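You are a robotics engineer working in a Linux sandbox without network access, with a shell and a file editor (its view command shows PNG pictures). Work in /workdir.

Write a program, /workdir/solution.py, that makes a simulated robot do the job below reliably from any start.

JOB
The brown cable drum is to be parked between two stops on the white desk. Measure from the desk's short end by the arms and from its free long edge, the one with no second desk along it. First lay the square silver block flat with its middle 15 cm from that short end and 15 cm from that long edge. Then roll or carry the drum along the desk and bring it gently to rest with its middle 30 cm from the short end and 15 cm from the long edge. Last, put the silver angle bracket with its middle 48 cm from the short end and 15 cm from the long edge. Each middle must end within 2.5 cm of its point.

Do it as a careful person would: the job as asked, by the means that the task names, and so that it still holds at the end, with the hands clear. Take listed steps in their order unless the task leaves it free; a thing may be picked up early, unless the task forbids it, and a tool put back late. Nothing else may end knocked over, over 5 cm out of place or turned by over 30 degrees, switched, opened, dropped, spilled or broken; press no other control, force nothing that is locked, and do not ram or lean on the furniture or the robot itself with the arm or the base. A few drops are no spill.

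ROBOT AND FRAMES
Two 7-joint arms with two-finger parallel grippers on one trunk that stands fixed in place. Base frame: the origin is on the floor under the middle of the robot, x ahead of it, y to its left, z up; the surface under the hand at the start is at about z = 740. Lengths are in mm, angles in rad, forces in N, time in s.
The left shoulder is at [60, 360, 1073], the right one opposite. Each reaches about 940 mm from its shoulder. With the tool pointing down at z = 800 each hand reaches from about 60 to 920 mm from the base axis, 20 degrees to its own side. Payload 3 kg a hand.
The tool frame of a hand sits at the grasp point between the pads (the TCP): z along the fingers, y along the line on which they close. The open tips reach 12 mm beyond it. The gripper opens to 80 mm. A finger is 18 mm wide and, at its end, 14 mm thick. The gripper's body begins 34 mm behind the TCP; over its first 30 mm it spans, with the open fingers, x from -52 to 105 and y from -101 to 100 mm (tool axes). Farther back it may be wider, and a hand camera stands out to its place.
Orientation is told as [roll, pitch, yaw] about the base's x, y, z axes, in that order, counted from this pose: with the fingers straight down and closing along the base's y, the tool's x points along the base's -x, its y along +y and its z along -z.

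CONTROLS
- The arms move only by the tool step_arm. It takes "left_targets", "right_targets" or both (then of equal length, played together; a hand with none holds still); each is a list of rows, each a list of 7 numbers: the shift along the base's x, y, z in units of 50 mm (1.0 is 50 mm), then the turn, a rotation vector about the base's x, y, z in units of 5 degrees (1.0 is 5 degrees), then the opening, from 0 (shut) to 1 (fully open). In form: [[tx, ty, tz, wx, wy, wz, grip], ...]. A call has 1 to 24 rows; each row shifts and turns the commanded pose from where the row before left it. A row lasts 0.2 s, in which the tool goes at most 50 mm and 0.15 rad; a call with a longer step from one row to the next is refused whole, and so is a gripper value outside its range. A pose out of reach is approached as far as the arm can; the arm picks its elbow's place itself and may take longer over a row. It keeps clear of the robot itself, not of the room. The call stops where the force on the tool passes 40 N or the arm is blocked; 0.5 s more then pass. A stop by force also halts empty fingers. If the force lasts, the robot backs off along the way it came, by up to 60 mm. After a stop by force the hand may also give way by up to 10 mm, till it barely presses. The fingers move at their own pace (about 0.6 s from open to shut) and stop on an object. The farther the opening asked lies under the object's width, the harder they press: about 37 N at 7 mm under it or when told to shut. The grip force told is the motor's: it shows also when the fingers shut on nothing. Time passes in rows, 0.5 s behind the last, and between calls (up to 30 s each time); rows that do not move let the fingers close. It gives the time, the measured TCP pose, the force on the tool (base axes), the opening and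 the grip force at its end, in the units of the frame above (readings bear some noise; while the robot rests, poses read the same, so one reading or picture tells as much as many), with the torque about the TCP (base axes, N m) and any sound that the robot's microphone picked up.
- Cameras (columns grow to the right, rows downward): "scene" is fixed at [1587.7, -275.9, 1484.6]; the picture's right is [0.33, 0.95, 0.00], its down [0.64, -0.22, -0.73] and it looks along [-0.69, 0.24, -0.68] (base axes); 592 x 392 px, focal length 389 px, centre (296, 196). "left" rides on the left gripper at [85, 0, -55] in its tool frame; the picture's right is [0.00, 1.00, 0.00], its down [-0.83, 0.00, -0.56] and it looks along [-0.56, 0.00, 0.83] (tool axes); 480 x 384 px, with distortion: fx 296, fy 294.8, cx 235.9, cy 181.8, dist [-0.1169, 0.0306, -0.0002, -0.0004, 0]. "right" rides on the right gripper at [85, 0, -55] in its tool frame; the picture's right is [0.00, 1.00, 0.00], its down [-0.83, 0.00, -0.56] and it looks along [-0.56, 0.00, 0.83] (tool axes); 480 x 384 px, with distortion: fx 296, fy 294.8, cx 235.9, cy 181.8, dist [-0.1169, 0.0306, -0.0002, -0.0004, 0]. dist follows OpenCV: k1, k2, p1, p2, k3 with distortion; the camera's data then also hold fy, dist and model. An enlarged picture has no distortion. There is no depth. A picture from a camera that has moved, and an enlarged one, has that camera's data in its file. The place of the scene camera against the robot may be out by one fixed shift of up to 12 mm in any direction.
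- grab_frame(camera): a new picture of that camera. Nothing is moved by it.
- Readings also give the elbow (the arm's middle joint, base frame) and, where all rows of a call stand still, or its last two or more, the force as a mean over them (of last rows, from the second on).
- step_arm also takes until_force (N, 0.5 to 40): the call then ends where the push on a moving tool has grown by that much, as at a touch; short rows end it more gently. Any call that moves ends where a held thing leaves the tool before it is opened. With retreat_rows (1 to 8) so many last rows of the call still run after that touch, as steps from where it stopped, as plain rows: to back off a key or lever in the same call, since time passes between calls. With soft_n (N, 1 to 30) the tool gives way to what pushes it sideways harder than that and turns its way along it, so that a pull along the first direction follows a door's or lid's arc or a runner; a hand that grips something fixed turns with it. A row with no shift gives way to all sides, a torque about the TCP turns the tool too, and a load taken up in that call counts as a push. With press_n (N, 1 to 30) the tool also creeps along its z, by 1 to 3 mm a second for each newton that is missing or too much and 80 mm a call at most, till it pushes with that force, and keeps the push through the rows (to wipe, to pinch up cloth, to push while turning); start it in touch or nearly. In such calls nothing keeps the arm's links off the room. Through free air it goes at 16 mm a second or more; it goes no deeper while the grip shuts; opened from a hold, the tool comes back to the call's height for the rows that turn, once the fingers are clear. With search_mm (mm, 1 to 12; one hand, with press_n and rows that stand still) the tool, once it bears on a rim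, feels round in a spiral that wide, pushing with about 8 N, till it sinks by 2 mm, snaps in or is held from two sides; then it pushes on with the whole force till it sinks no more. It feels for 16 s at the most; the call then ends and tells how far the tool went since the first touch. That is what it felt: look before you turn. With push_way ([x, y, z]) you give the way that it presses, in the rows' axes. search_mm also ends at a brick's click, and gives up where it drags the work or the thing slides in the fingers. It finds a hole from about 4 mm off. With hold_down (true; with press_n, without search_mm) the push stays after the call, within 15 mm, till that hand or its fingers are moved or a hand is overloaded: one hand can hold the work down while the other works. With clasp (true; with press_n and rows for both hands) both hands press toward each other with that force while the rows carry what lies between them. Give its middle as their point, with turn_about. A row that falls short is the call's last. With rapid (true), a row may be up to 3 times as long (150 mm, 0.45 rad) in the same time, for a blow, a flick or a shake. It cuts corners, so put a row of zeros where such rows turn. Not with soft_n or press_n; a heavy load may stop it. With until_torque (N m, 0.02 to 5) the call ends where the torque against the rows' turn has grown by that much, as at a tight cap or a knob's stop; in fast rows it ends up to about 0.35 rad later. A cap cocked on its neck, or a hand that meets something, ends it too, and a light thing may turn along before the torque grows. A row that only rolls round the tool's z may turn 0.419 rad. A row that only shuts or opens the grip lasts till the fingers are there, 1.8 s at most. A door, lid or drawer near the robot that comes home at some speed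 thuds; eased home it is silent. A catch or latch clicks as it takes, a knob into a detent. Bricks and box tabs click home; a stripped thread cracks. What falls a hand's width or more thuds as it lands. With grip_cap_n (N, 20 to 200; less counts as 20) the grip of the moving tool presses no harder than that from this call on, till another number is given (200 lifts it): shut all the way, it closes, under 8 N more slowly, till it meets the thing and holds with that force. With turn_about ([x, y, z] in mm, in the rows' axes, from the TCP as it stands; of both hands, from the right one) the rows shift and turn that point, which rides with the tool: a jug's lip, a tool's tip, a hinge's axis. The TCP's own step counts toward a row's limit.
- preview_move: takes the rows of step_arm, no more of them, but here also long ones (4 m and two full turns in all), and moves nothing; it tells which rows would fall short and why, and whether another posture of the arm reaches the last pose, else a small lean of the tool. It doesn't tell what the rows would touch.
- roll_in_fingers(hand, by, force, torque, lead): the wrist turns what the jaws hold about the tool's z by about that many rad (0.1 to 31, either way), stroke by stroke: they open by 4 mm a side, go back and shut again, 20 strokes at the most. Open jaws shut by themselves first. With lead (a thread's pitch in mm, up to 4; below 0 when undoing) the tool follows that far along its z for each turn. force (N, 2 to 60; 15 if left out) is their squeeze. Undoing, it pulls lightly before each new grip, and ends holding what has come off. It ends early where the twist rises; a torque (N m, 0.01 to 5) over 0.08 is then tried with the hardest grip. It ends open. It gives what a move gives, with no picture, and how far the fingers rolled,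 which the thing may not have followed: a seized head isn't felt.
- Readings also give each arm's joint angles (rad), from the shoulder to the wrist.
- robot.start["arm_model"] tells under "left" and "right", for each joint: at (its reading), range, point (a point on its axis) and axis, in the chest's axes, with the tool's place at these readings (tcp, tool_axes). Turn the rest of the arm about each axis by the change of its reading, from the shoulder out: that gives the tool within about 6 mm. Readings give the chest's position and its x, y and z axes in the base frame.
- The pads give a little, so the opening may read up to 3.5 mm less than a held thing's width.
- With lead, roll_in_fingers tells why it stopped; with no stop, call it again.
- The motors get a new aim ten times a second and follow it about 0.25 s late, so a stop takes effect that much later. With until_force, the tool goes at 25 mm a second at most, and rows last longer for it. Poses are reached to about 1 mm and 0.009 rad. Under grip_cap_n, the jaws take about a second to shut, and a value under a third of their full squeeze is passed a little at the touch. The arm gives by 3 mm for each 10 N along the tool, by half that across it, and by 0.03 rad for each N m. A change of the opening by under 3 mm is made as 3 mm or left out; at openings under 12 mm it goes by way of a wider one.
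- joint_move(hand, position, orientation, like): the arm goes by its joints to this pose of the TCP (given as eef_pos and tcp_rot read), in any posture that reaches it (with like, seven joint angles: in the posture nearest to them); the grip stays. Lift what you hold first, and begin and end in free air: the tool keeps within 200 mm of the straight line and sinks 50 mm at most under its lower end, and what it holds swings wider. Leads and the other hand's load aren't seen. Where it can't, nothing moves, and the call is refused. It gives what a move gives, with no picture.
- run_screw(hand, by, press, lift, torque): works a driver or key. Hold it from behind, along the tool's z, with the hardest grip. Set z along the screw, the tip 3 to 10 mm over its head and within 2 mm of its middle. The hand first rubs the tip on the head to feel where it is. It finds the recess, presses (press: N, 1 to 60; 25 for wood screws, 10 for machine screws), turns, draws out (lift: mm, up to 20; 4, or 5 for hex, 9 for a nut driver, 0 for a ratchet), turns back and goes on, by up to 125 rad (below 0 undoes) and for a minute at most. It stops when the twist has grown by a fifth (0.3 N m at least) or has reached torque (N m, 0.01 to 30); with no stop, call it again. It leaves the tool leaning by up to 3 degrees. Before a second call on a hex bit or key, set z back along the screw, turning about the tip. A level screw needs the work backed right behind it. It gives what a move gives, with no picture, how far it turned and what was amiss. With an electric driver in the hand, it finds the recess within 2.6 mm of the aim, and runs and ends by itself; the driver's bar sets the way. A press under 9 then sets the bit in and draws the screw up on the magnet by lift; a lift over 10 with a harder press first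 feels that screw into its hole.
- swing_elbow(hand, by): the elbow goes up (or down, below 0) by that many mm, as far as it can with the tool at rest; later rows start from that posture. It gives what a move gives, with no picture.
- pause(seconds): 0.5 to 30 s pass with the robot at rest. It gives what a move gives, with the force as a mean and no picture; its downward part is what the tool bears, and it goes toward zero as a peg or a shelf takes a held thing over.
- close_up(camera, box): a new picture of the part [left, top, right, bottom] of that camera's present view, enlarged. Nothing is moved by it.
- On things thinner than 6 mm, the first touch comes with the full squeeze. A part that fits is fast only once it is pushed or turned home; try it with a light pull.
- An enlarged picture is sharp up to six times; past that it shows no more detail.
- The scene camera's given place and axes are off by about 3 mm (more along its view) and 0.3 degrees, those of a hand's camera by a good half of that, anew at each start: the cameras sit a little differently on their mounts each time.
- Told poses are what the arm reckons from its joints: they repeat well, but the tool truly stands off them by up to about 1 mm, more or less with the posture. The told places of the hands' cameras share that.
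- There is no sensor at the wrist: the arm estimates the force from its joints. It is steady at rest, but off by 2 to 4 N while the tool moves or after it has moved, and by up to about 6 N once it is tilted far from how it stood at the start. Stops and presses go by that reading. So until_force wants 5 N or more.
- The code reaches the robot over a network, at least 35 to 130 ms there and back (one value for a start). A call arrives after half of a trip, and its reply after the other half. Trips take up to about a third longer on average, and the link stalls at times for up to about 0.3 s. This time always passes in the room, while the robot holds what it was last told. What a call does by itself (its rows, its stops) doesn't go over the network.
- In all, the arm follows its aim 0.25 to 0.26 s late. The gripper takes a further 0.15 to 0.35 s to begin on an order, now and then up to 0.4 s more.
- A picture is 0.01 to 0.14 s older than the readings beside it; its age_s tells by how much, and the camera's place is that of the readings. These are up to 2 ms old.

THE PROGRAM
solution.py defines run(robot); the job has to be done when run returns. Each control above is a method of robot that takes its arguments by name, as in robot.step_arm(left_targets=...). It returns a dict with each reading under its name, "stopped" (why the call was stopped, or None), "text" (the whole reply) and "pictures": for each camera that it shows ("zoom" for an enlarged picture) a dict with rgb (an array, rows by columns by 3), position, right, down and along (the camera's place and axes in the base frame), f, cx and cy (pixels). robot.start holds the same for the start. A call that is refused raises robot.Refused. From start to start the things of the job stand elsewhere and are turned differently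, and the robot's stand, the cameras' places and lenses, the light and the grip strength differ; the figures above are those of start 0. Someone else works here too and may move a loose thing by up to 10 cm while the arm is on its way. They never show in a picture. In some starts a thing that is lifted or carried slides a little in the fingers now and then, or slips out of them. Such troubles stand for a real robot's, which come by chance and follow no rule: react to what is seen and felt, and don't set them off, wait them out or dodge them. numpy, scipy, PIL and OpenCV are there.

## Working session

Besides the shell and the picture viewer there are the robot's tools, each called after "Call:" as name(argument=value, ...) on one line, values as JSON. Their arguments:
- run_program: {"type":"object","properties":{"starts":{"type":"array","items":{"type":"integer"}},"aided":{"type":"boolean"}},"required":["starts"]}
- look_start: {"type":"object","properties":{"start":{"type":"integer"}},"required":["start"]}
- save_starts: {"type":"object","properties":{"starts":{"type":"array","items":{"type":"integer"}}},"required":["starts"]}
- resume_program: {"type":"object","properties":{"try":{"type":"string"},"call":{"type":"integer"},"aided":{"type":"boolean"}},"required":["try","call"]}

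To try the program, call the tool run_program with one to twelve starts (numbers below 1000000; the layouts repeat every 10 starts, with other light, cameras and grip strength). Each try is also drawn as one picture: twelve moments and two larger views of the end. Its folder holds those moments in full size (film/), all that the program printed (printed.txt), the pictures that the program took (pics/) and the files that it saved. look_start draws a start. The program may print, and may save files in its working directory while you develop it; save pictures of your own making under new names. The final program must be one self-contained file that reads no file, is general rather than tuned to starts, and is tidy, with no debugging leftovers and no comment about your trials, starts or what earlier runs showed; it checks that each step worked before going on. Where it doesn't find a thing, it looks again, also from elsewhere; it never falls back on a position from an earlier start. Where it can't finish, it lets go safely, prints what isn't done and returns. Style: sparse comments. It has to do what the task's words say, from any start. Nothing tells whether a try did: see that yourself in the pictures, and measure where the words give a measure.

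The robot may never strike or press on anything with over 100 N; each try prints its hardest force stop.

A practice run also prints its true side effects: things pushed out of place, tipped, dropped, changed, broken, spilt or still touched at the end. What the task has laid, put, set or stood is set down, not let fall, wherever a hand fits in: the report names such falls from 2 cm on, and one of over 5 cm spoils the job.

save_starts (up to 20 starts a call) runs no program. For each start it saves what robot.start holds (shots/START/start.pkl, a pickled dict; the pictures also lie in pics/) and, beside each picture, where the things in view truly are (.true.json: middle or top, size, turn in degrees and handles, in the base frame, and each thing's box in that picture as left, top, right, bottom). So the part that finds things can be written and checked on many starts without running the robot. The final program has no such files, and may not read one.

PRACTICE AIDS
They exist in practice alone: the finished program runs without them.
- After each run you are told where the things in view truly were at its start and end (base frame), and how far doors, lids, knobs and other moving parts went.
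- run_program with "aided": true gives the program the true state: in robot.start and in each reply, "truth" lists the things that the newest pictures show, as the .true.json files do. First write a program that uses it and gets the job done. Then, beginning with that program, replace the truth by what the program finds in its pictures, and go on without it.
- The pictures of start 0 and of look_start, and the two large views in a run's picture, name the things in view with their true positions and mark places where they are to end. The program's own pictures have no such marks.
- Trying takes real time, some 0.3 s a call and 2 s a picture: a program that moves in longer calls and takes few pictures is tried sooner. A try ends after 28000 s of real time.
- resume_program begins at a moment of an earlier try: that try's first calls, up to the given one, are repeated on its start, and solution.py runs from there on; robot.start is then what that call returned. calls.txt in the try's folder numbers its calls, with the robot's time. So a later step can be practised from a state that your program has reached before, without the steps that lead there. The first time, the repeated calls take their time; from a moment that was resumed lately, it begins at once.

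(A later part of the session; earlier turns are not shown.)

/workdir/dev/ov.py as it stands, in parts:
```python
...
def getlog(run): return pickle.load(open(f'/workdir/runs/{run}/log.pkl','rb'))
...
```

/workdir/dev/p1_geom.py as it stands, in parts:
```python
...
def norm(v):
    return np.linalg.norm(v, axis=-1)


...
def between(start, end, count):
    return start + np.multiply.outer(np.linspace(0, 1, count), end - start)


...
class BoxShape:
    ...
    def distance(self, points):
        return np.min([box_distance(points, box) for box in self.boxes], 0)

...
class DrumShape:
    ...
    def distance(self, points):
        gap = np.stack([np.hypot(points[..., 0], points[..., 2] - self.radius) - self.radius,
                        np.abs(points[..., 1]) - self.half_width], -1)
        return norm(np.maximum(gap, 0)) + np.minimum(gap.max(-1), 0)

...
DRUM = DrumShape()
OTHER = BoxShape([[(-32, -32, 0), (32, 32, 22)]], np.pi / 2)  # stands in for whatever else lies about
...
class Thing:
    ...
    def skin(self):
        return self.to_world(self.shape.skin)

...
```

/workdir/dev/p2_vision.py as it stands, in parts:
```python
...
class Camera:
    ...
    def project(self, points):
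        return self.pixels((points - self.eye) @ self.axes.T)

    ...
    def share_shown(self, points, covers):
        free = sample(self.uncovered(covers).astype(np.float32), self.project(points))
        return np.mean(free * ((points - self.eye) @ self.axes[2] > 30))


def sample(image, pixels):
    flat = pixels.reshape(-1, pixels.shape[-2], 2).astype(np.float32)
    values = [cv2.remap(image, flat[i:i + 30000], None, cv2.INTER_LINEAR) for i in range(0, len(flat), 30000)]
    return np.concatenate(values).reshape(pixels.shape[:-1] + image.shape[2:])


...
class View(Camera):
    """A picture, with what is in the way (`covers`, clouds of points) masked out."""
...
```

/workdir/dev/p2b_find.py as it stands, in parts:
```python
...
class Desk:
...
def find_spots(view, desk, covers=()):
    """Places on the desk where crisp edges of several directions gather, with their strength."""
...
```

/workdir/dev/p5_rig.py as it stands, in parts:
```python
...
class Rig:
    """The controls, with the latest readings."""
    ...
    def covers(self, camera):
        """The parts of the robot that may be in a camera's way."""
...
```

```bash
cd /workdir/dev && grep -n "PLAN\|>>>\|fit" ../runs/014_start57/notes.txt | cut -c1-260; cat t_dist.py
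```

```text
9:    fit cable drum n=1 reach=105 at [747.0, -133.0] -> [771.9, -78.9] yaw=91 score=0.28 err=[-7.1, -0.9] dyaw=0.7 z=838.0 tilt=0
10:    fit cable drum n=1 reach=105 at [770.0, -52.0] -> [782.9, -79.6] yaw=90 score=0.84 err=[3.9, -1.6] dyaw=0.0 z=838.0 tilt=0
11:    fit cable drum n=1 reach=105 at [768.0, -82.0] -> [773.9, -79.2] yaw=90 score=0.80 err=[-5.1, -1.2] dyaw=0.0 z=838.0 tilt=0
12:    fit cable drum n=1 reach=105 at [752.0, -92.0] -> [773.4, -81.4] yaw=90 score=0.76 err=[-5.6, -3.4] dyaw=0.0 z=838.0 tilt=0
15:    fit cable drum n=2 reach=105 at [783.0, -80.0] -> [775.9, -76.8] yaw=89 score=0.62 err=[-3.1, 1.2] dyaw=-1.1 z=838.0 tilt=0
17:    fit motor mount block n=1 reach=35 at [680.0, -245.0] -> [683.5, -244.6] yaw=68 score=0.85 err=[-4.5, 0.4] dyaw=0.5 z=748.0 tilt=0
18:    fit angle bracket n=1 reach=35 at [680.0, -245.0] -> [676.2, -240.1] yaw=66 score=0.36 err=[-66.8, -640.1] dyaw=26.6 z=765.0 tilt=0
20:    fit motor mount block n=1 reach=35 at [735.0, 390.0] -> [745.6, 396.4] yaw=39 score=0.43 err=[57.6, 641.4] dyaw=-28.4 z=748.0 tilt=0
21:    fit angle bracket n=1 reach=35 at [735.0, 390.0] -> [746.8, 400.6] yaw=37 score=0.71 err=[3.8, 0.6] dyaw=-1.5 z=765.0 tilt=0
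23:    fit motor mount block n=1 reach=35 at [940.0, -170.0] -> [916.4, -157.0] yaw=16 score=0.29 err=[228.4, 88.0] dyaw=39.5 z=748.0 tilt=0
24:    fit angle bracket n=1 reach=35 at [940.0, -170.0] -> [955.0, -177.0] yaw=4 score=0.22 err=[212.0, -577.0] dyaw=-34.5 z=765.0 tilt=0
26:    fit motor mount block n=1 reach=35 at [655.0, -130.0] -> [687.5, -128.5] yaw=2 score=0.07 err=[-0.5, 116.5] dyaw=24.9 z=748.0 tilt=0
27:    fit angle bracket n=1 reach=35 at [655.0, -130.0] -> [694.1, -123.0] yaw=205 score=0.08 err=[-48.9, -523.0] dyaw=166.1 z=765.0 tilt=0
30:    fit motor mount block n=2 reach=35 at [680.0, -85.0] -> [716.0, -82.6] yaw=1 score=0.13 err=[28.0, 162.4] dyaw=24.1 z=748.0 tilt=0
31:    fit angle bracket n=2 reach=35 at [680.0, -85.0] -> [704.6, -48.8] yaw=178 score=0.13 err=[-38.4, -448.8] dyaw=139.5 z=765.0 tilt=0
35:  PLAN block right open=66 pick=[684.0, -245.0, 754.0] [0.0, 0.0, 67.0] place=[693.0, -333.0, 754.0] [0.0, 0.0, 90.0] via=[] cost=0.3 clutter=[[940.0, -170.0], [655.0, -130.0], [680.0, -85.0]] corner=[538.7, -488.3] yaw=90.2
39:    fit cable drum n=1 reach=63 at [776.0, -77.0] -> [775.9, -83.8] yaw=89 score=0.78 err=[-3.1, -5.8] dyaw=-1.1 z=838.0 tilt=0
41:    fit motor mount block n=1 reach=30 at [684.0, -245.0] -> [686.6, -247.1] yaw=66 score=0.85 err=[-1.4, -2.1] dyaw=-0.6 z=748.0 tilt=0
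44:    fit motor mount block n=1 reach=30 at [687.0, -247.0] -> [686.0, -248.5] yaw=66 score=0.79 err=[-2.0, -3.5] dyaw=-0.6 z=748.0 tilt=0
48:    fit motor mount block n=1 reach=30 at [686.0, -248.0] -> [685.6, -249.6] yaw=68 score=0.78 err=[-2.4, -4.6] dyaw=0.5 z=748.0 tilt=0
52:>>> Looking again: a move was stopped (stopped in row 1 (right hand): the held thing left the tool; the commanded pose is now the measured one).
63:    fit cable drum n=1 reach=105 at [752.0, -150.0] -> [770.9, -78.3] yaw=91 score=0.24 err=[-8.1, -0.3] dyaw=1.1 z=838.0 tilt=0
64:    fit cable drum n=1 reach=105 at [770.0, -52.0] -> [782.9, -79.5] yaw=90 score=0.78 err=[3.9, -1.5] dyaw=0.0 z=838.0 tilt=0
65:    fit cable drum n=1 reach=105 at [768.0, -80.0] -> [774.6, -79.3] yaw=90 score=0.77 err=[-4.4, -1.3] dyaw=0.0 z=838.0 tilt=0
66:    fit cable drum n=1 reach=105 at [752.0, -90.0] -> [773.4, -81.3] yaw=90 score=0.76 err=[-5.6, -3.3] dyaw=0.0 z=838.0 tilt=0
69:    fit cable drum n=2 reach=105 at [783.0, -80.0] -> [775.9, -76.7] yaw=89 score=0.60 err=[-3.1, 1.3] dyaw=-1.1 z=838.0 tilt=0
73:    fit cable drum n=1 reach=105 at [783.0, -80.0] -> [773.1, -77.8] yaw=90 score=0.86 err=[-5.9, 0.2] dyaw=0.0 z=838.0 tilt=0
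75:    fit motor mount block n=1 reach=35 at [685.0, -260.0] -> [683.2, -242.3] yaw=69 score=0.77 err=[-4.8, 1.7] dyaw=0.4 z=748.0 tilt=0
76:    fit angle bracket n=1 reach=35 at [685.0, -260.0] -> [684.8, -241.6] yaw=340 score=0.33 err=[-58.2, -641.6] dyaw=-58.9 z=765.0 tilt=0
78:    fit motor mount block n=1 reach=35 at [743.0, 405.0] -> [742.2, 401.0] yaw=37 score=0.37 err=[54.2, 645.0] dyaw=-31.5 z=748.0 tilt=0
79:    fit angle bracket n=1 reach=35 at [743.0, 405.0] -> [747.9, 400.0] yaw=40 score=0.69 err=[4.9, 0.0] dyaw=0.8 z=765.0 tilt=0
81:    fit motor mount block n=1 reach=35 at [660.0, -130.0] -> [690.4, -94.3] yaw=-2 score=0.06 err=[2.4, 149.7] dyaw=19.5 z=748.0 tilt=0
82:    fit angle bracket n=1 reach=35 at [660.0, -130.0] -> [698.1, -94.7] yaw=182 score=0.16 err=[-44.9, -494.7] dyaw=142.9 z=765.0 tilt=0
84:    fit motor mount block n=1 reach=35 at [680.0, -80.0] -> [718.7, -96.6] yaw=0 score=0.23 err=[30.7, 147.4] dyaw=21.0 z=748.0 tilt=0
85:    fit angle bracket n=1 reach=35 at [680.0, -80.0] -> [697.4, -74.6] yaw=181 score=0.23 err=[-45.6, -474.6] dyaw=141.8 z=765.0 tilt=0
86:  PLAN block right open=66 pick=[683.0, -242.0, 754.0] [0.0, 0.0, 69.0] place=[693.0, -333.0, 754.0] [0.0, 0.0, 90.0] via=[] cost=0.4 clutter=[[940.0, -174.0], [660.0, -130.0]] corner=[538.7, -488.3] yaw=90.2
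89:    fit cable drum n=1 reach=63 at [773.0, -78.0] -> [775.9, -83.0] yaw=89 score=0.77 err=[-3.1, -5.0] dyaw=-1.1 z=838.0 tilt=0
91:    fit motor mount block n=1 reach=30 at [683.0, -242.0] -> [686.3, -245.9] yaw=69 score=0.88 err=[-1.7, -1.9] dyaw=0.4 z=748.0 tilt=0
94:    fit motor mount block n=1 reach=30 at [686.0, -246.0] -> [685.9, -247.3] yaw=69 score=0.80 err=[-2.1, -3.3] dyaw=-0.4 z=748.0 tilt=0
98:    fit motor mount block n=1 reach=30 at [686.0, -247.0] -> [685.5, -249.1] yaw=69 score=0.70 err=[-2.5, -5.1] dyaw=0.4 z=748.0 tilt=0
102:>>> Looking again: a move was stopped (stopped in row 12 (right hand): the held thing left the tool; the commanded pose is now the measured one).
113:    fit cable drum n=1 reach=105 at [752.0, -150.0] -> [770.4, -79.2] yaw=91 score=0.25 err=[-8.6, -1.2] dyaw=1.1 z=838.0 tilt=0
114:    fit cable drum n=1 reach=105 at [770.0, -50.0] -> [782.8, -78.8] yaw=90 score=0.82 err=[3.8, -0.8] dyaw=0.0 z=838.0 tilt=0
115:    fit cable drum n=1 reach=105 at [769.0, -79.0] -> [774.0, -79.1] yaw=90 score=0.77 err=[-5.0, -1.1] dyaw=0.0 z=838.0 tilt=0
116:    fit cable drum n=1 reach=105 at [752.0, -91.0] -> [773.3, -82.3] yaw=90 score=0.77 err=[-5.7, -4.3] dyaw=0.0 z=838.0 tilt=0
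119:    fit cable drum n=2 reach=105 at [783.0, -79.0] -> [775.8, -77.1] yaw=89 score=0.63 err=[-3.2, 0.9] dyaw=-1.1 z=838.0 tilt=0
121:    fit motor mount block n=1 reach=35 at [681.0, -320.0] -> [688.0, -322.3] yaw=-2 score=0.76 err=[-4.0, 0.7] dyaw=0.1 z=748.0 tilt=0
122:    fit angle bracket n=1 reach=35 at [681.0, -320.0] -> [687.5, -319.7] yaw=358 score=0.37 err=[-55.5, -719.7] dyaw=-40.5 z=765.0 tilt=0
124:    fit motor mount block n=1 reach=35 at [743.0, 390.0] -> [746.9, 394.9] yaw=39 score=0.43 err=[54.9, 717.9] dyaw=40.6 z=748.0 tilt=0
125:    fit angle bracket n=1 reach=35 at [743.0, 390.0] -> [746.1, 401.4] yaw=39 score=0.72 err=[3.1, 1.4] dyaw=-0.4 z=765.0 tilt=0
127:    fit motor mount block n=1 reach=35 at [940.0, -174.0] -> [916.4, -156.7] yaw=16 score=0.28 err=[224.4, 166.3] dyaw=18.1 z=748.0 tilt=0
128:    fit angle bracket n=1 reach=35 at [940.0, -174.0] -> [954.9, -176.9] yaw=5 score=0.22 err=[211.9, -576.9] dyaw=-34.1 z=765.0 tilt=0
130:    fit motor mount block n=1 reach=35 at [660.0, -130.0] -> [677.9, -118.9] yaw=0 score=0.07 err=[-14.1, 204.1] dyaw=2.0 z=748.0 tilt=0
131:    fit angle bracket n=1 reach=35 at [660.0, -130.0] -> [697.0, -101.2] yaw=180 score=0.19 err=[-46.0, -501.2] dyaw=141.4 z=765.0 tilt=0
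134:    fit motor mount block n=2 reach=35 at [680.0, -80.0] -> [715.8, -86.5] yaw=1 score=0.14 err=[23.8, 236.5] dyaw=3.1 z=748.0 tilt=0
135:    fit angle bracket n=2 reach=35 at [680.0, -80.0] -> [704.5, -51.5] yaw=180 score=0.14 err=[-38.5, -451.5] dyaw=140.6 z=765.0 tilt=0
136:  PLAN block right open=66 pick=[688.0, -322.0, 754.0] [0.0, 0.0, -2.0] place=[693.0, -333.0, 754.0] [0.0, 0.0, 0.0] via=[] cost=0.0 clutter=[[940.0, -174.0], [660.0, -130.0], [680.0, -80.0]] corner=[538.7, -488.3] yaw=90.2
140:    fit motor mount block n=1 reach=30 at [688.0, -322.0] -> [688.7, -323.3] yaw=-2 score=0.92 err=[-3.3, -0.3] dyaw=0.1 z=748.0 tilt=0
143:    fit motor mount block n=1 reach=30 at [689.0, -323.0] -> [687.3, -323.7] yaw=-1 score=0.88 err=[-4.7, -0.7] dyaw=0.9 z=748.0 tilt=0
147:    fit motor mount block n=1 reach=30 at [687.0, -324.0] -> [685.9, -324.1] yaw=-2 score=0.74 err=[-6.1, -1.1] dyaw=-0.2 z=748.0 tilt=0
155:    fit motor mount block n=1 reach=30 at [693.0, -333.0] -> [693.8, -333.7] yaw=0 score=0.90 err=[-5.2, -0.7] dyaw=0.0 z=748.0 tilt=0
156:>>> The block stands 1 mm from its point.
157:>>> Looking again: there is no safe way to bring the drum to its point.
166:    fit cable drum n=1 reach=105 at [752.0, -150.0] -> [771.7, -78.6] yaw=91 score=0.23 err=[-7.3, -0.6] dyaw=0.8 z=838.0 tilt=0
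167:    fit cable drum n=1 reach=105 at [770.0, -50.0] -> [782.7, -79.9] yaw=90 score=0.80 err=[3.7, -1.9] dyaw=0.0 z=838.0 tilt=0
168:    fit cable drum n=1 reach=105 at [769.0, -80.0] -> [773.9, -79.3] yaw=90 score=0.76 err=[-5.1, -1.3] dyaw=0.0 z=838.0 tilt=0
169:    fit cable drum n=1 reach=105 at [752.0, -92.0] -> [773.5, -80.4] yaw=90 score=0.76 err=[-5.5, -2.4] dyaw=0.0 z=838.0 tilt=0
172:    fit cable drum n=2 reach=105 at [783.0, -80.0] -> [775.7, -77.1] yaw=89 score=0.64 err=[-3.3, 0.9] dyaw=-1.1 z=838.0 tilt=0
174:    fit motor mount block n=1 reach=35 at [686.0, -325.0] -> [694.1, -332.1] yaw=0 score=0.80 err=[-4.9, 0.9] dyaw=0.0 z=748.0 tilt=0
175:    fit angle bracket n=1 reach=35 at [686.0, -325.0] -> [696.6, -329.7] yaw=360 score=0.35 err=[-46.4, -729.7] dyaw=-38.6 z=765.0 tilt=0
177:    fit motor mount block n=1 reach=35 at [935.0, -174.0] -> [916.8, -156.8] yaw=16 score=0.28 err=[217.8, 176.2] dyaw=16.5 z=748.0 tilt=0
178:    fit angle bracket n=1 reach=35 at [935.0, -174.0] -> [955.3, -176.0] yaw=5 score=0.24 err=[212.3, -576.0] dyaw=-33.7 z=765.0 tilt=0
180:    fit motor mount block n=1 reach=35 at [748.0, 405.0] -> [745.7, 396.4] yaw=37 score=0.44 err=[46.7, 729.4] dyaw=37.5 z=748.0 tilt=0
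181:    fit angle bracket n=1 reach=35 at [748.0, 405.0] -> [746.4, 400.3] yaw=37 score=0.71 err=[3.4, 0.3] dyaw=-1.5 z=765.0 tilt=0
183:    fit motor mount block n=1 reach=35 at [655.0, -130.0] -> [687.9, -101.7] yaw=-1 score=0.06 err=[-11.1, 231.3] dyaw=-1.1 z=748.0 tilt=0
184:    fit angle bracket n=1 reach=35 at [655.0, -130.0] -> [693.9, -118.7] yaw=195 score=0.07 err=[-49.1, -518.7] dyaw=156.4 z=765.0 tilt=0
187:    fit motor mount block n=2 reach=35 at [675.0, -85.0] -> [712.9, -109.2] yaw=36 score=0.05 err=[13.9, 223.8] dyaw=36.0 z=748.0 tilt=0
188:    fit angle bracket n=2 reach=35 at [675.0, -85.0] -> [704.6, -51.2] yaw=180 score=0.12 err=[-38.4, -451.2] dyaw=141.0 z=765.0 tilt=0
189:>>> Looking again: there is no safe way to bring the drum to its point.
197:    fit cable drum n=1 reach=105 at [753.0, -150.0] -> [772.7, -79.3] yaw=90 score=0.22 err=[-6.3, -1.3] dyaw=0.0 z=838.0 tilt=0
198:    fit cable drum n=1 reach=105 at [769.0, -50.0] -> [782.4, -79.0] yaw=90 score=0.81 err=[3.4, -1.0] dyaw=0.0 z=838.0 tilt=0
199:    fit cable drum n=1 reach=105 at [768.0, -80.0] -> [773.7, -80.0] yaw=90 score=0.76 err=[-5.3, -2.0] dyaw=0.0 z=838.0 tilt=0
200:    fit cable drum n=1 reach=105 at [752.0, -92.0] -> [773.4, -82.7] yaw=90 score=0.78 err=[-5.6, -4.7] dyaw=0.0 z=838.0 tilt=0
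203:    fit cable drum n=2 reach=105 at [782.0, -79.0] -> [775.4, -77.9] yaw=88 score=0.62 err=[-3.6, 0.1] dyaw=-1.9 z=838.0 tilt=0
207:    fit cable drum n=1 reach=105 at [782.0, -79.0] -> [773.7, -77.9] yaw=90 score=0.87 err=[-5.3, 0.1] dyaw=0.0 z=838.0 tilt=0
209:    fit motor mount block n=1 reach=35 at [691.0, -340.0] -> [694.1, -330.2] yaw=0 score=0.73 err=[-4.9, 2.8] dyaw=0.0 z=748.0 tilt=0
210:    fit angle bracket n=1 reach=35 at [691.0, -340.0] -> [689.2, -332.7] yaw=274 score=0.33 err=[-53.8, -732.7] dyaw=-124.5 z=765.0 tilt=0
212:    fit motor mount block n=1 reach=35 at [743.0, 400.0] -> [742.6, 401.0] yaw=37 score=0.36 err=[43.6, 734.0] dyaw=37.5 z=748.0 tilt=0
213:    fit angle bracket n=1 reach=35 at [743.0, 400.0] -> [748.3, 400.7] yaw=37 score=0.69 err=[5.3, 0.7] dyaw=-1.5 z=765.0 tilt=0
215:    fit motor mount block n=1 reach=35 at [680.0, -85.0] -> [717.9, -79.8] yaw=0 score=0.24 err=[18.9, 253.2] dyaw=0.0 z=748.0 tilt=0
216:    fit angle bracket n=1 reach=35 at [680.0, -85.0] -> [697.4, -76.0] yaw=181 score=0.22 err=[-45.6, -476.0] dyaw=142.1 z=765.0 tilt=0
217:  PLAN drum right open=80 pick=[774.0, -78.0, 909.0] [0.0, 0.0, 90.0] place=[692.0, -183.0, 909.0] [0.0, 0.0, 90.0] via=[] cost=0.4 clutter=[[935.0, -169.0]] corner=[538.7, -488.3] yaw=90.2
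220:    fit cable drum n=1 reach=63 at [774.0, -78.0] -> [778.9, -77.9] yaw=90 score=0.85 err=[-0.1, 0.1] dyaw=0.0 z=838.0 tilt=0
222:    fit angle bracket n=1 reach=30 at [748.0, 401.0] -> [742.7, 391.5] yaw=37 score=0.64 err=[-0.3, -8.5] dyaw=-1.5 z=765.0 tilt=0
223:  PLAN drum right open=80 pick=[779.0, -78.0, 909.0] [0.0, 0.0, 90.0] place=[692.0, -183.0, 909.0] [0.0, 0.0, 90.0] via=[] cost=0.6 clutter=[[935.0, -169.0]] corner=[538.7, -488.3] yaw=90.2
225:    fit cable drum n=1 reach=63 at [779.0, -78.0] -> [778.9, -79.0] yaw=90 score=0.84 err=[-0.1, -1.0] dyaw=0.0 z=838.0 tilt=0
227:    fit angle bracket n=1 reach=30 at [743.0, 392.0] -> [742.7, 391.2] yaw=37 score=0.64 err=[-0.3, -8.8] dyaw=-1.5 z=765.0 tilt=0
230:    fit cable drum n=1 reach=63 at [779.0, -79.0] -> [778.9, -77.9] yaw=90 score=0.77 err=[-0.1, 0.1] dyaw=0.0 z=838.0 tilt=0
234:    fit cable drum n=1 reach=63 at [779.0, -78.0] -> [778.9, -76.9] yaw=90 score=0.57 err=[-0.1, 1.1] dyaw=0.0 z=838.0 tilt=0
238:    fit cable drum n=1 reach=21 at [779.0, -78.0] -> [779.3, -76.4] yaw=90 score=0.63 err=[0.3, 1.6] dyaw=0.3 z=863.0 tilt=0
239:    fit cable drum n=1 reach=21 at [779.0, -78.0] -> [779.3, -75.4] yaw=90 score=0.56 err=[0.3, 2.6] dyaw=0.3 z=863.0 tilt=0
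240:    fit cable drum n=1 reach=21 at [779.0, -78.0] -> [780.3, -89.7] yaw=88 score=0.42 err=[1.3, -11.7] dyaw=-2.0 z=863.0 tilt=0
241:    fit cable drum n=1 reach=21 at [779.0, -78.0] -> [790.5, -98.5] yaw=78 score=0.48 err=[11.5, -20.5] dyaw=-11.7 z=863.0 tilt=0
244:    fit cable drum n=1 reach=21 at [736.0, -129.0] -> [735.6, -128.1] yaw=90 score=0.61 err=[-0.4, 0.9] dyaw=0.2 z=863.0 tilt=0
245:    fit cable drum n=1 reach=21 at [736.0, -129.0] -> [733.5, -130.9] yaw=90 score=0.51 err=[-2.5, -1.9] dyaw=0.2 z=863.0 tilt=0
246:    fit cable drum n=1 reach=21 at [736.0, -129.0] -> [742.9, -127.4] yaw=90 score=0.40 err=[6.9, 1.6] dyaw=-0.2 z=863.0 tilt=0
247:    fit cable drum n=1 reach=21 at [736.0, -129.0] -> [746.8, -149.8] yaw=78 score=0.46 err=[10.8, -20.8] dyaw=-11.8 z=863.0 tilt=0
250:    fit cable drum n=1 reach=21 at [693.0, -183.0] -> [693.0, -181.9] yaw=90 score=0.57 err=[0.0, 1.1] dyaw=0.2 z=863.0 tilt=1
251:    fit cable drum n=1 reach=21 at [693.0, -183.0] -> [691.3, -186.8] yaw=90 score=0.57 err=[-1.7, -3.8] dyaw=0.2 z=863.0 tilt=1
252:    fit cable drum n=1 reach=21 at [693.0, -183.0] -> [693.0, -195.6] yaw=89 score=0.42 err=[0.0, -12.6] dyaw=-0.9 z=863.0 tilt=1
253:    fit cable drum n=1 reach=21 at [693.0, -183.0] -> [704.6, -202.6] yaw=78 score=0.48 err=[11.6, -19.6] dyaw=-12.2 z=863.0 tilt=1
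259:    fit cable drum n=1 reach=63 at [692.0, -183.0] -> [692.5, -183.7] yaw=90 score=0.81 err=[-0.5, 0.3] dyaw=0.0 z=838.0 tilt=0
260:>>> The drum stands 1 mm from its point.
261:  PLAN bracket left open=36 pick=[724.0, 377.0, 767.0] [0.0, 0.0, -52.0] place=[668.0, -3.0, 767.0] [0.0, 0.0, -90.0] via=[] cost=0.4 clutter=[[935.0, -169.0]] corner=[538.7, -488.3] yaw=90.2
266:    fit angle bracket n=1 reach=30 at [743.0, 391.0] -> [746.2, 398.7] yaw=40 score=0.85 err=[3.2, -1.3] dyaw=1.5 z=765.0 tilt=0
267:  PLAN bracket left open=36 pick=[728.0, 383.0, 767.0] [0.0, 0.0, -49.0] place=[668.0, -3.0, 767.0] [0.0, 0.0, -90.0] via=[] cost=0.4 clutter=[[935.0, -169.0]] corner=[538.7, -488.3] yaw=90.2
270:    fit angle bracket n=1 reach=30 at [746.0, 399.0] -> [746.2, 399.0] yaw=39 score=0.89 err=[3.2, -1.0] dyaw=-0.4 z=765.0 tilt=0
273:    fit angle bracket n=1 reach=30 at [746.0, 399.0] -> [745.2, 400.0] yaw=39 score=0.85 err=[2.2, 0.0] dyaw=-0.4 z=765.0 tilt=0
277:    fit angle bracket n=1 reach=30 at [745.0, 400.0] -> [745.6, 399.7] yaw=39 score=0.85 err=[2.6, -0.3] dyaw=0.4 z=765.0 tilt=0
286:    fit angle bracket n=1 reach=30 at [692.0, -3.0] -> [692.7, -3.7] yaw=0 score=0.81 err=[0.7, -1.7] dyaw=0.0 z=765.0 tilt=0
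287:>>> The bracket stands 1 mm from its point.
289:    fit angle bracket n=1 reach=30 at [693.0, -4.0] -> [692.7, -3.7] yaw=0 score=0.80 err=[0.7, -1.7] dyaw=0.0 z=765.0 tilt=0
291:    fit cable drum n=1 reach=63 at [692.0, -184.0] -> [686.5, -185.5] yaw=90 score=0.82 err=[-6.5, -1.5] dyaw=0.0 z=838.0 tilt=0
293:    fit motor mount block n=1 reach=30 at [694.0, -330.0] -> [692.0, -333.1] yaw=0 score=0.86 err=[-7.0, -0.1] dyaw=0.0 z=748.0 tilt=0
296:>>> Done.
import sys,pickle,glob,numpy as np
for path in sorted(sum([glob.glob(f'/workdir/runs/{p}*/log.pkl') for p in sys.argv[1:]],[])):
    log=pickle.load(open(path,'rb')); last={}; hands={}
    for i,(n,kw,r) in enumerate(log):
        prev=dict(hands)
        if 'left_eef_pos' in r: hands={h:np.array(r[h+'_eef_pos']) for h in('left','right')}
        for t in r.get('truth') or []:
            if 'centre' not in t: continue
            c=np.array(t['centre'])
            if t['name'] in last:
                c0,i0=last[t['name']]
                near=min(np.linalg.norm(p-c0) for p in prev.values())
                if np.linalg.norm(c-c0)>6 and near>(45 if 'drum' not in t['name'] else 105):
                    print(path.split('/')[3],i0,i,n,r.get('clock'),t['name'],c0,c,t['yaw'],t.get('tilt'),'hand was',near.round(),'now',min(np.linalg.norm(p-c0) for p in hands.values()).round())
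            last[t['name']]=(c,i)
```

```bash
cd /workdir/dev && cat ov.py; sed -n 1,34p ../runs/014_start57/notes.txt | grep -v fit | cut -c1-200; python ov.py 014_start57 2 3 5 6 7
```

```text
import sys,pickle
exec(''.join(open(f'/workdir/dev/{f}.py').read() for f in ('p1_geom','p2_vision','p2b_find','p3_arm','p4_plan','p5_rig','p6_job')))
NAMES={'motor mount block':BLOCK,'cable drum':DRUM,'angle bracket':BRACKET}
def getlog(run): return pickle.load(open(f'/workdir/runs/{run}/log.pkl','rb'))
def true_things(res):
    return [Thing(NAMES[t['name']],*t['centre'][:2],np.radians(t['yaw']+90*(t['name']=='angle bracket'))) for t in res.get('truth') or [] if t['name'] in NAMES]
def pic_of(log,i):
    return list(log[i][2]['pictures'].values())[0]
def overlay(pic,things,k=2):
    im=cv2.resize(np.asarray(pic['rgb']),None,fx=k,fy=k,interpolation=cv2.INTER_CUBIC); cam=Camera(pic)
    for t in things:
        w=t.shape.shown(t.to_own(cam.eye))
        for p in cam.project(t.to_world(t.shape.points[w>0])):
            cv2.circle(im,tuple(((p+.5)*k).astype(int).tolist()),2,(0,255,0),-1)
    return im
if __name__=='__main__':
    log=getlog(sys.argv[1])
    ims=[overlay(pic_of(log,int(i)),true_things(log[int(i)][2])) for i in sys.argv[2:]]
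    ims=[cv2.resize(i,(960,768)) for i in ims]
    while len(ims)%2: ims.append(ims[0]*0)
    cv2.imwrite('/workdir/dev/ov.png',np.vstack([np.hstack(ims[i:i+2]) for i in range(0,len(ims),2)])[...,::-1])
[1] t=1.0 right n=2 [595, -279, 1000] [0, 0, 0] F=[0.8, -0.8, 0.6] w=80.1 g=0.2 q=[0.1, 0.1, 0.1, 2.2, -0.0, 0.9, 0.2]  stop=None
[2] t=4.0 left n=12 [429, 300, 1180] [0, 25, 0] F=[0.3, 1.4, -0.8] w=80.1 g=0.2 q=[0.1, -0.3, -0.0, 2.1, 0.1, 1.8, 0.1] | right n=12 [430, -301, 1180] [0, 25, 0] F=[0.2, 0.2, 0.1] w=80.1 g=0.0 q=[0.1,
[3] grab_frame {'camera': 'left'}
[4] grab_frame {'camera': 'right'}
[5] t=6.5 left n=7 [601, 250, 1149] [0, 6, 0] F=[-0.5, 0.8, 0.6] w=80.1 g=0.1 q=[0.2, 0.0, 0.0, 1.8, 0.0, 1.4, 0.2] | right n=7 [601, -250, 1149] [0, 6, 0] F=[1.6, -0.1, 0.2] w=80.1 g=0.1 q=[0.1, 0.0,
[6] grab_frame {'camera': 'left'}
[7] grab_frame {'camera': 'right'}
[8] grab_frame {'camera': 'scene'}
[9] close_up {'camera': 'left', 'box': [0, 121, 234, 308]}
[10] close_up {'camera': 'right', 'box': [228, 124, 461, 310]}
[11] close_up {'camera': 'right', 'box': [169, 79, 308, 190]}
[12] close_up {'camera': 'left', 'box': [251, 112, 382, 218]}
[13] close_up {'camera': 'right', 'box': [219, 211, 329, 299]}
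[14] close_up {'camera': 'right', 'box': [239, 64, 381, 177]}
[15] close_up {'camera': 'left', 'box': [0, 80, 139, 191]}
[16] close_up {'camera': 'right', 'box': [266, 80, 404, 191]}
[17] t=17.5 left n=11 [400, 481, 1151] [0, 0, 0] F=[0.2, -0.6, 0.8] w=80.1 g=0.0 q=[-0.1, -0.7, -0.2, 2.5, -0.1, 1.3, -0.2]  stop=None
[18] t=22.0 right n=19 [626, -333, 1120] [0, 11, -90] F=[-0.4, 0.2, 1.6] w=80.1 g=0.0 q=[0.0, 0.0, -0.0, 1.9, 0.2, 1.2, 1.5]  stop=None
[19] grab_frame {'camera': 'right'}Traceback (most recent call last):
  File "/workdir/dev/ov.py", line 18, in <module>
    ims=[overlay(pic_of(log,int(i)),true_things(log[int(i)][2])) for i in sys.argv[2:]]
                 ~~~~~~^^^^^^^^^^^^
  File "/workdir/dev/ov.py", line 8, in pic_of
    return list(log[i][2]['pictures'].values())[0]
           ~~~~~~~~~~~~~~~~~~~~~~~~~~~~~~~~~~~~^^^
IndexError: list index out of range
```

```bash
cd /workdir/dev && python ov.py 014_start57 3 4 6 7 8 10
```

```text
(no output)
```

View /workdir/dev/ov.png

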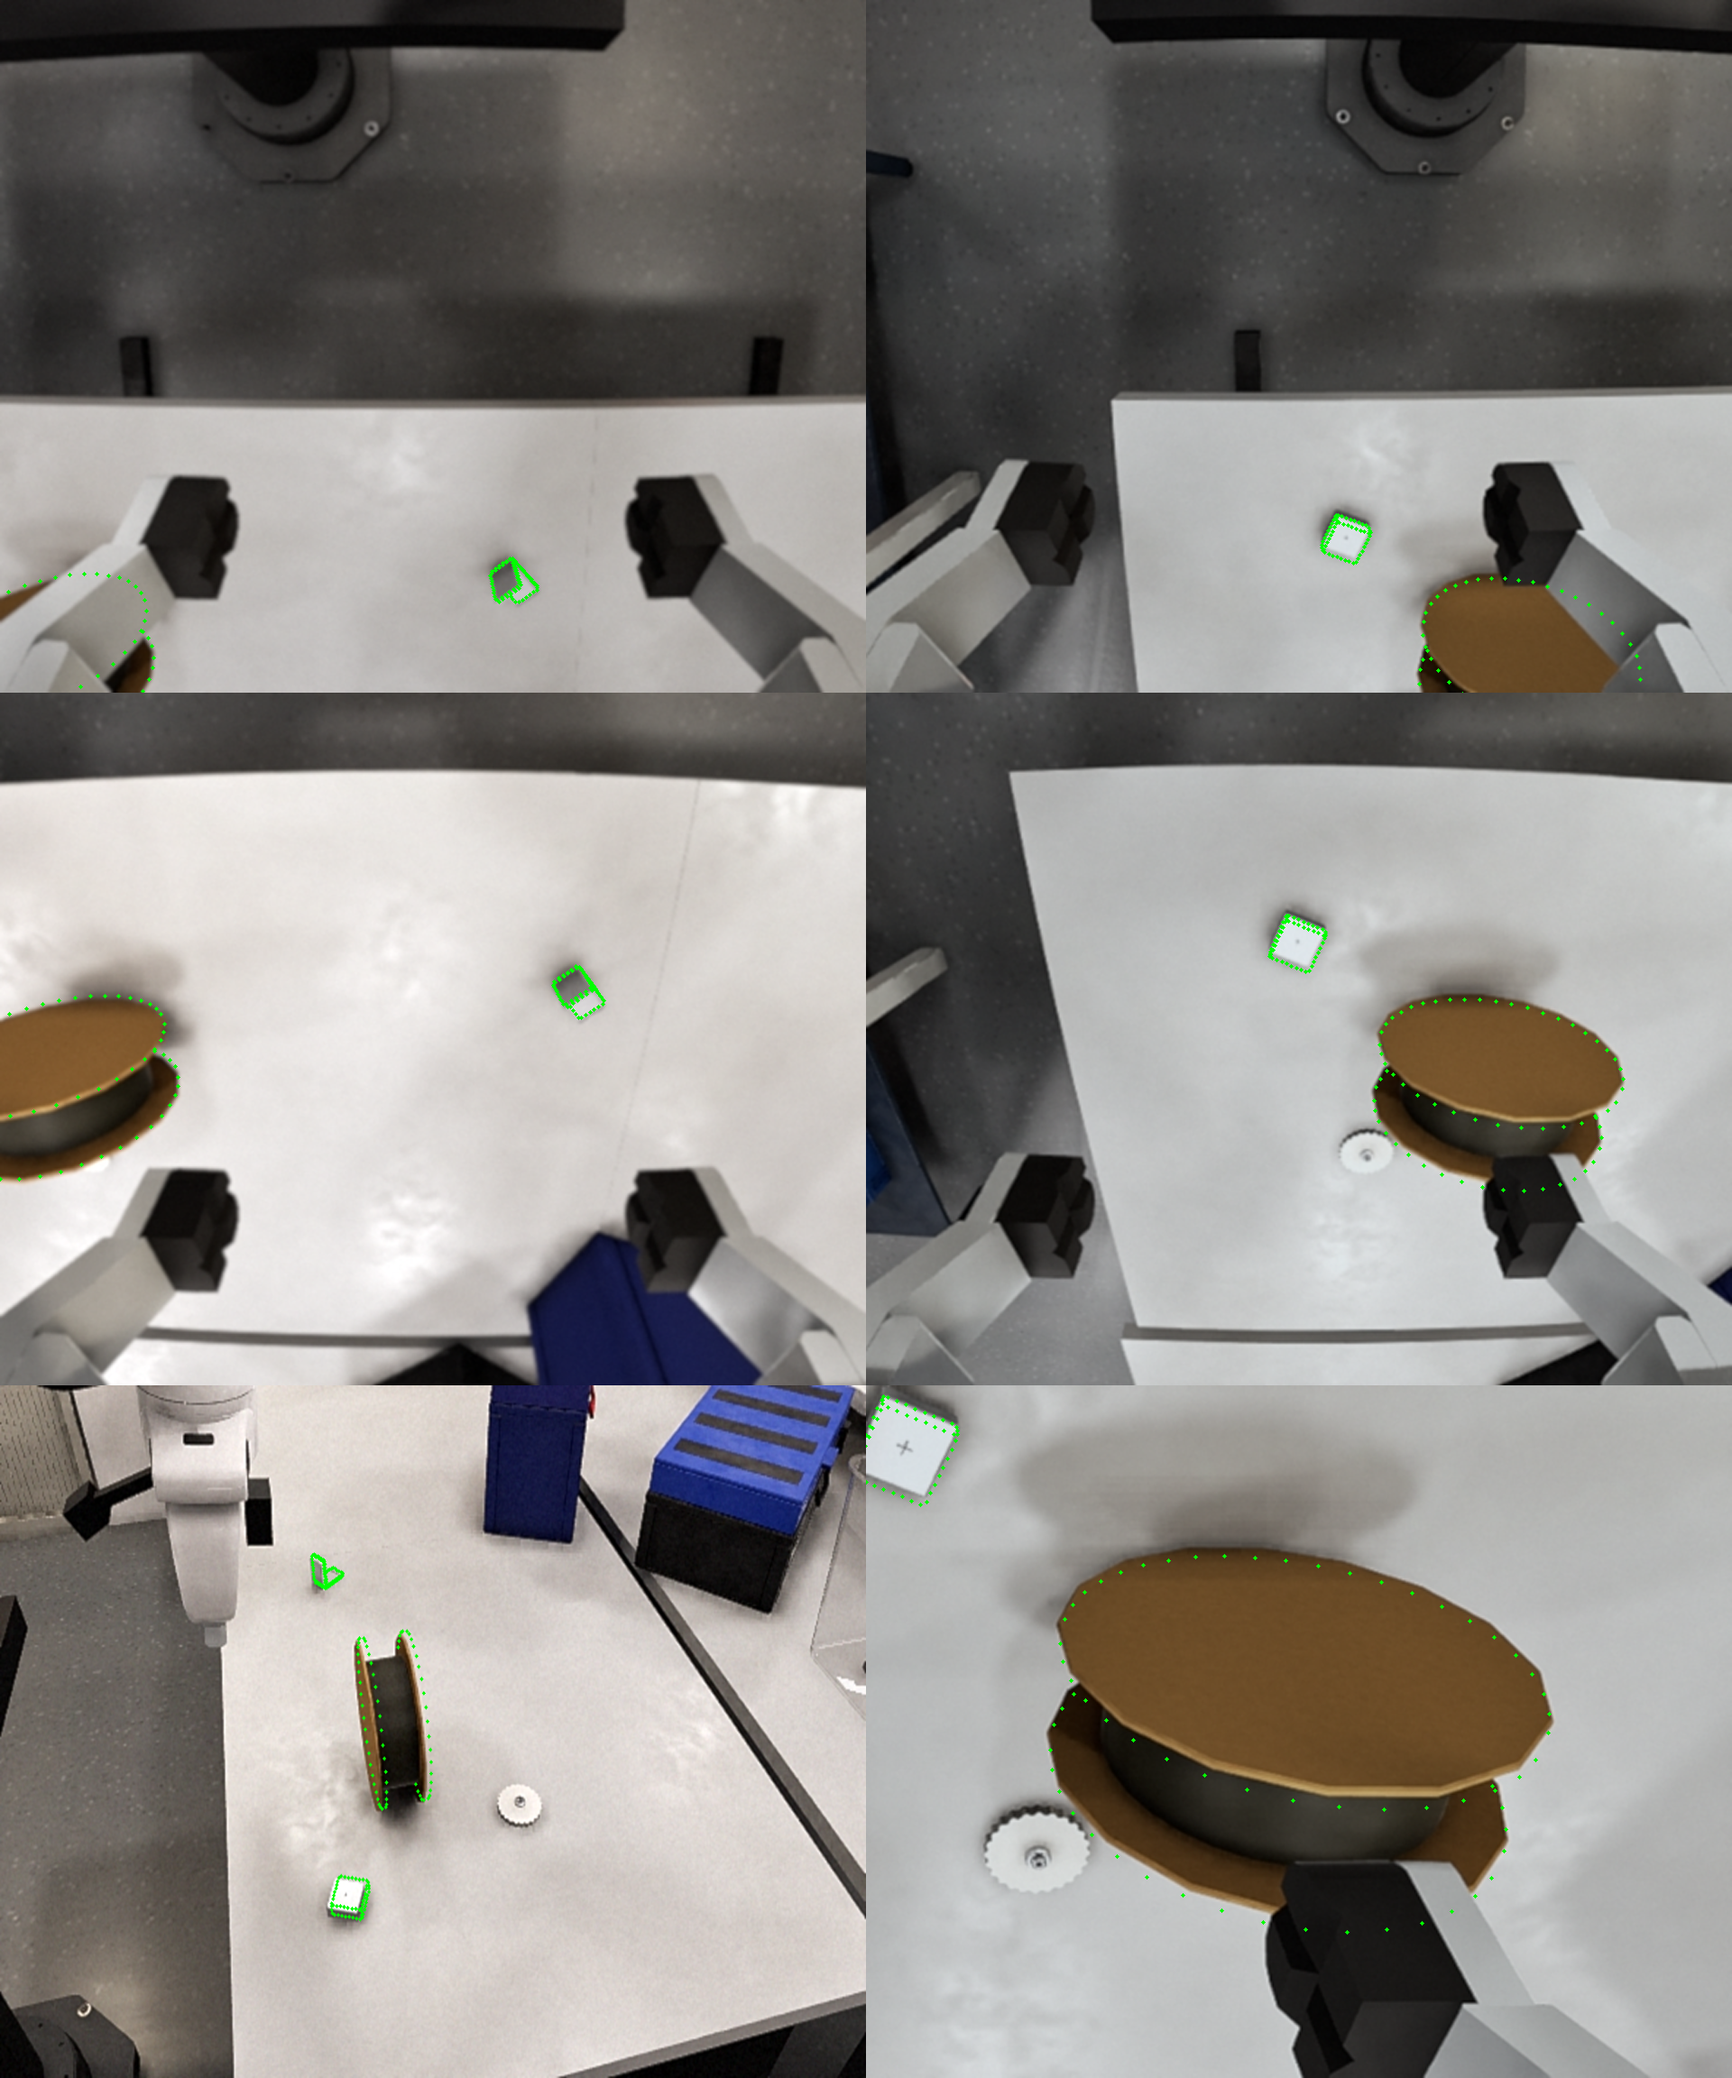

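```bash
cd /workdir/dev && cat > replay.py <<'EOF'
from ov import *
import glob
class Fake:
    def __init__(s,start): s.start=start
def walk(run):
    """yields (index, name, kw, result, rig with the reading of that moment)"""
    log=getlog(run); rig=Rig(Fake(log[0][2]))
    for i,(n,kw,r) in enumerate(log):
        if 'left_eef_pos' in r: rig.reading=r
        yield i,n,kw,r,rig
def true_desk(log):
    for _,_,r in log:
        for t in r.get('truth') or []:
            if t['name']=='white desk':
                tc=np.array(t['top'][:2])+((-351,-487) if t['yaw']==90 else (-487,351))
                ax=np.array([[0,1.],[1,0]]) if t['yaw']==90 else np.array([[1.,0],[0,-1]])
                return Desk(tc-5*ax.sum(0),ax,800)
def surveys(run):
    """each: 4 hand views + scene, with the truth at that time"""
    views=[]; T={}
    for i,n,kw,r,rig in walk(run):
        for t in r.get('truth') or []:
            if 'centre' in t: T[t['name']]=t
        if n=='grab_frame':
            v=View(r['pictures'][kw['camera']],rig.covers(kw['camera'])); views.append(v)
            if kw['camera']=='scene': yield i,views[-5:],dict(T)
EOF
cat > t_spots.py <<'EOF'
from replay import *
out=[]
for path in sorted(sum([glob.glob(f'/workdir/runs/{p}*/log.pkl') for p in sys.argv[1:]],[])):
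    run=path.split('/')[3]; log=getlog(run); desk=true_desk(log)
    gear=[t for _,_,r in log for t in r.get('truth') or [] if t['name']=='nylon gear']
    for i,views,T in surveys(run):
        if gear: T['nylon gear']=gear[0]
        t=T['cable drum']; drum=Thing(DRUM,*t['centre'][:2],np.radians(t['yaw']))
        seen=[(xy,s,k) for k,v in enumerate(views) for xy,s in find_spots(v,desk,[drum])]
        spots=[]
        for xy,s,k in sorted(seen,key=lambda a:-a[1]):
            if s>30 and all(norm(xy-o)>45 for o in spots):
                spots.append(xy)
                lab=[n[:5] for n,t in T.items() if norm(xy-t['centre'][:2])<45 and n!='cable drum']
                per=[]
                for j,v in enumerate(views):
                    vis=v.share_shown(Thing(OTHER,*xy).skin(),[drum.skin()] if drum.distance(between(np.r_[xy,750],v.eye,60)).min()<25 else [])*sample(v.free.astype(np.float32),v.project(np.r_[xy,750][None,None]))[0,0]
                    m=max([s2 for xy2,s2,k2 in seen if k2==j and norm(xy2-xy)<45],default=0)
                    per.append(f'{m:4.0f}'+('*' if vis>.8 else ' '))
                print(run,i,lab[0] if lab else '-----',xy.round().tolist(),'dd',int(drum.distance(np.r_[xy,750])),' '.join(per),flush=True)
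        break
EOF
python t_spots.py 008 009 014 > spots.txt; grep -e '-----' spots.txt | awk '{print}' | cut -c1-110; echo; grep nylon spots.txt
```

```text
008_start31 7 ----- [656.0, -404.0] dd 382    0     0*    0     0*   47*
008_start32 8 ----- [240.0, 78.0] dd 501    0*    0*    0     0    47*
008_start32 8 ----- [226.0, -536.0] dd 334    0     0*    0     0    45*
008_start33 8 ----- [1052.0, 80.0] dd 175    0     0     0     0    64*
008_start33 8 ----- [1006.0, 140.0] dd 130    0     0     0     0    43*
008_start33 8 ----- [966.0, -470.0] dd 531    0     0     0     0*   43*
008_start34 7 ----- [236.0, -596.0] dd 624    0     0*    0     0    51*
008_start36 8 ----- [1022.0, 470.0] dd 313    0     0     0*    0    57*
008_start36 8 ----- [1086.0, 216.0] dd 207    0     0    40*    0     0*
008_start36 8 ----- [786.0, 800.0] dd 608    0     0     0     0    36*
008_start36 8 ----- [1032.0, 396.0] dd 255    0     0     0*    0    34*
008_start36 8 ----- [562.0, -134.0] dd 301    0*    0*    0     0*   34*
008_start37 7 ----- [696.0, 110.0] dd 121    0*    0*    0*    0*   30*
008_start38 7 ----- [790.0, -626.0] dd 531    0     0     0     0*   44*
008_start39 8 ----- [486.0, 104.0] dd 519   34*    0*    0     0     0*
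009_start37 7 ----- [696.0, 110.0] dd 121    0*    0*    0*    0*   30*
009_start39 8 ----- [486.0, 104.0] dd 519   34*    0*    0     0     0*
009_start42 7 ----- [356.0, -562.0] dd 244    0     0*    0     0    36*
009_start43 8 ----- [742.0, -84.0] dd 165    0     0*    0*    0*   35*
009_start44 8 ----- [1060.0, -66.0] dd 329    0     0     0     0*   43*
009_start44 8 ----- [930.0, -176.0] dd 234    0     0     0*   39*    0*
009_start44 8 ----- [366.0, -36.0] dd 192    0*    0*    0     0    36*
009_start44 8 ----- [920.0, -222.0] dd 252    0     0     0*   36*    0*
009_start44 8 ----- [850.0, -232.0] dd 214    0    36*    0     0*    0*
009_start44 8 ----- [476.0, 84.0] dd 120   31*    0*    0     0     0*
009_start45 7 ----- [746.0, -264.0] dd 197    0     0*    0     0*   58*
009_start45 7 ----- [1072.0, 236.0] dd 322    0     0    32*    0*    0*
009_start46 8 ----- [936.0, 350.0] dd 174    0     0     0*    0    41*
009_start46 8 ----- [882.0, 276.0] dd 97    0     0     0*    0    31*
009_start46 8 ----- [976.0, 256.0] dd 121    0     0     0*    0    31*
009_start46 8 ----- [852.0, 320.0] dd 138    0*    0     0*    0    31*
009_start48 7 ----- [246.0, -596.0] dd 649    0     9*    0     0    53*
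009_start48 7 ----- [480.0, 48.0] dd 202    0*   34*    0     0     0*
009_start48 7 ----- [576.0, 64.0] dd 136   32*    0*    0*   33*    0*
009_start48 7 ----- [840.0, -236.0] dd 143    0    31*    0     0*    0*
009_start49 7 ----- [476.0, -552.0] dd 299    0     0*    0     0    40*
009_start49 7 ----- [396.0, -552.0] dd 370    0     0*    0     0    37*
014_start37 7 ----- [696.0, 110.0] dd 121    0*    0*    0*    0*   30*
014_start46 8 ----- [936.0, 350.0] dd 174    0     0     0*    0    42*
014_start46 8 ----- [852.0, 326.0] dd 143    0*    0     0*    0    32*
014_start46 8 ----- [886.0, 276.0] dd 97    0     0     0*    0    31*
014_start49 7 ----- [476.0, -552.0] dd 299    0     0*    0     0    40*
014_start49 7 ----- [396.0, -552.0] dd 370    0     0*    0     0    36*
014_start50 7 ----- [1062.0, 240.0] dd 330    0     0    36*    0*    0*
014_start51 7 ----- [1086.0, 220.0] dd 339    0     0    46*    0*    0*
014_start51 7 ----- [1072.0, -194.0] dd 361    0     0     0*   37*    0*
014_start51 7 ----- [1012.0, 220.0] dd 267    0     0    36*    0*    0*
014_start52 8 ----- [256.0, -662.0] dd 382    0     0*    0     0    45*
014_start52 8 ----- [880.0, -676.0] dd 334    0     0     0     0*   39*
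014_start52 8 ----- [696.0, -326.0] dd 20    0    10     0    13    38 
014_start52 8 ----- [476.0, 14.0] dd 351    0*   32*    0     0     0*
014_start53 7 ----- [1026.0, 176.0] dd 150    0     0     0     0    44*
014_start53 7 ----- [632.0, -390.0] dd 480    0     0*    0     0*   44*
014_start54 7 ----- [1046.0, -126.0] dd 322    0     0     0     0*   49*
014_start54 7 ----- [1076.0, -216.0] dd 378    0     0     0*    0*   42*
014_start54 7 ----- [870.0, 54.0] dd 155    0     0     0*   37*    0*
014_start54 7 ----- [486.0, -406.0] dd 356    0    34*    0     0     0*
014_start54 7 ----- [476.0, 78.0] dd 117   32*    0*    0     0     0*
014_start57 8 ----- [656.0, -134.0] dd 91    0*    0*   16     0*   71*
014_start57 8 ----- [676.0, -84.0] dd 71    0*    0     0*    0*   71*
014_start58 7 ----- [486.0, 44.0] dd 196    0*   39*    0     0     0*
014_start58 7 ----- [566.0, -422.0] dd 342    0     0*    0     0*   37*
014_start58 7 ----- [246.0, -626.0] dd 673    0    14*    0     0    33*
014_start58 7 ----- [956.0, -622.0] dd 540    0     0     0     0*   32*
014_start58 7 ----- [586.0, -492.0] dd 405    0     0*    0     0*   31*
014_start58 7 ----- [346.0, -546.0] dd 550    0     0*    0     0    31*

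008_start31 7 nylon [932.0, -194.0] dd 248    0     0   108*  111*   85*
008_start32 8 nylon [376.0, -296.0] dd 162    0    95*    0     0     0 
008_start33 8 nylon [936.0, -120.0] dd 191    0     0    93*  117*  112*
008_start34 7 nylon [440.0, -182.0] dd 172    0    96*    0     0     0 
008_start35 8 nylon [1006.0, -160.0] dd 248    0     0    33*  103*  111*
008_start36 8 nylon [946.0, -140.0] dd 169    0     0   113*   89*  106*
008_start37 7 nylon [936.0, -160.0] dd 127    0     0     0    69   116*
008_start38 7 nylon [350.0, -252.0] dd 348    0   102*    0     0    97*
008_start39 8 nylon [446.0, -332.0] dd 294    0   103*    0     0    94*
009_start37 7 nylon [936.0, -160.0] dd 127    0     0     0    69   116*
009_start39 8 nylon [446.0, -332.0] dd 294    0   103*    0     0    94*
009_start40 7 nylon [942.0, -234.0] dd 319    0     0   101*   98*   98*
009_start41 7 nylon [936.0, -180.0] dd 242    0     0   114*  108*   73*
009_start42 7 nylon [380.0, -292.0] dd 159    0    90*    0     0    79*
009_start43 8 nylon [942.0, -120.0] dd 192    0     0    99*  109*   79*
009_start44 8 nylon [436.0, -186.0] dd 179    0   115*    0     0    80*
009_start45 7 nylon [986.0, -154.0] dd 228    0     0    66   111*  108*
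009_start46 8 nylon [942.0, -140.0] dd 168    0     0    80*  109*   96*
009_start47 7 nylon [952.0, -150.0] dd 141    0     0     0    53    84*
009_start48 7 nylon [366.0, -246.0] dd 332    0   109*    0     0   100*
009_start49 7 nylon [446.0, -336.0] dd 294    0   114*    0     0    97*
014_start37 7 nylon [936.0, -160.0] dd 127    0     0     0    69   116*
014_start46 8 nylon [976.0, -134.0] dd 178    0     0    81*   94*   96*
014_start49 7 nylon [440.0, -326.0] dd 300    0   117*    0     0    97*
014_start50 7 nylon [932.0, -244.0] dd 321    0     0   112   113*   97*
014_start51 7 nylon [936.0, -190.0] dd 249    0     0   108*  119*   84*
014_start52 8 nylon [376.0, -296.0] dd 162    0    94*    0     0    86*
014_start53 7 nylon [936.0, -110.0] dd 182    0     0    68*   97*   75*
014_start54 7 nylon [456.0, -186.0] dd 166    0   109*    0     0    90*
014_start55 7 nylon [986.0, -154.0] dd 228    0     0    34   104*   87*
014_start56 7 nylon [942.0, -140.0] dd 168    0     0    95*  100*   91*
014_start57 8 nylon [936.0, -170.0] dd 129    0     0     0    76*   97*
014_start58 7 nylon [366.0, -252.0] dd 334    0   106*    0     0    86*
```

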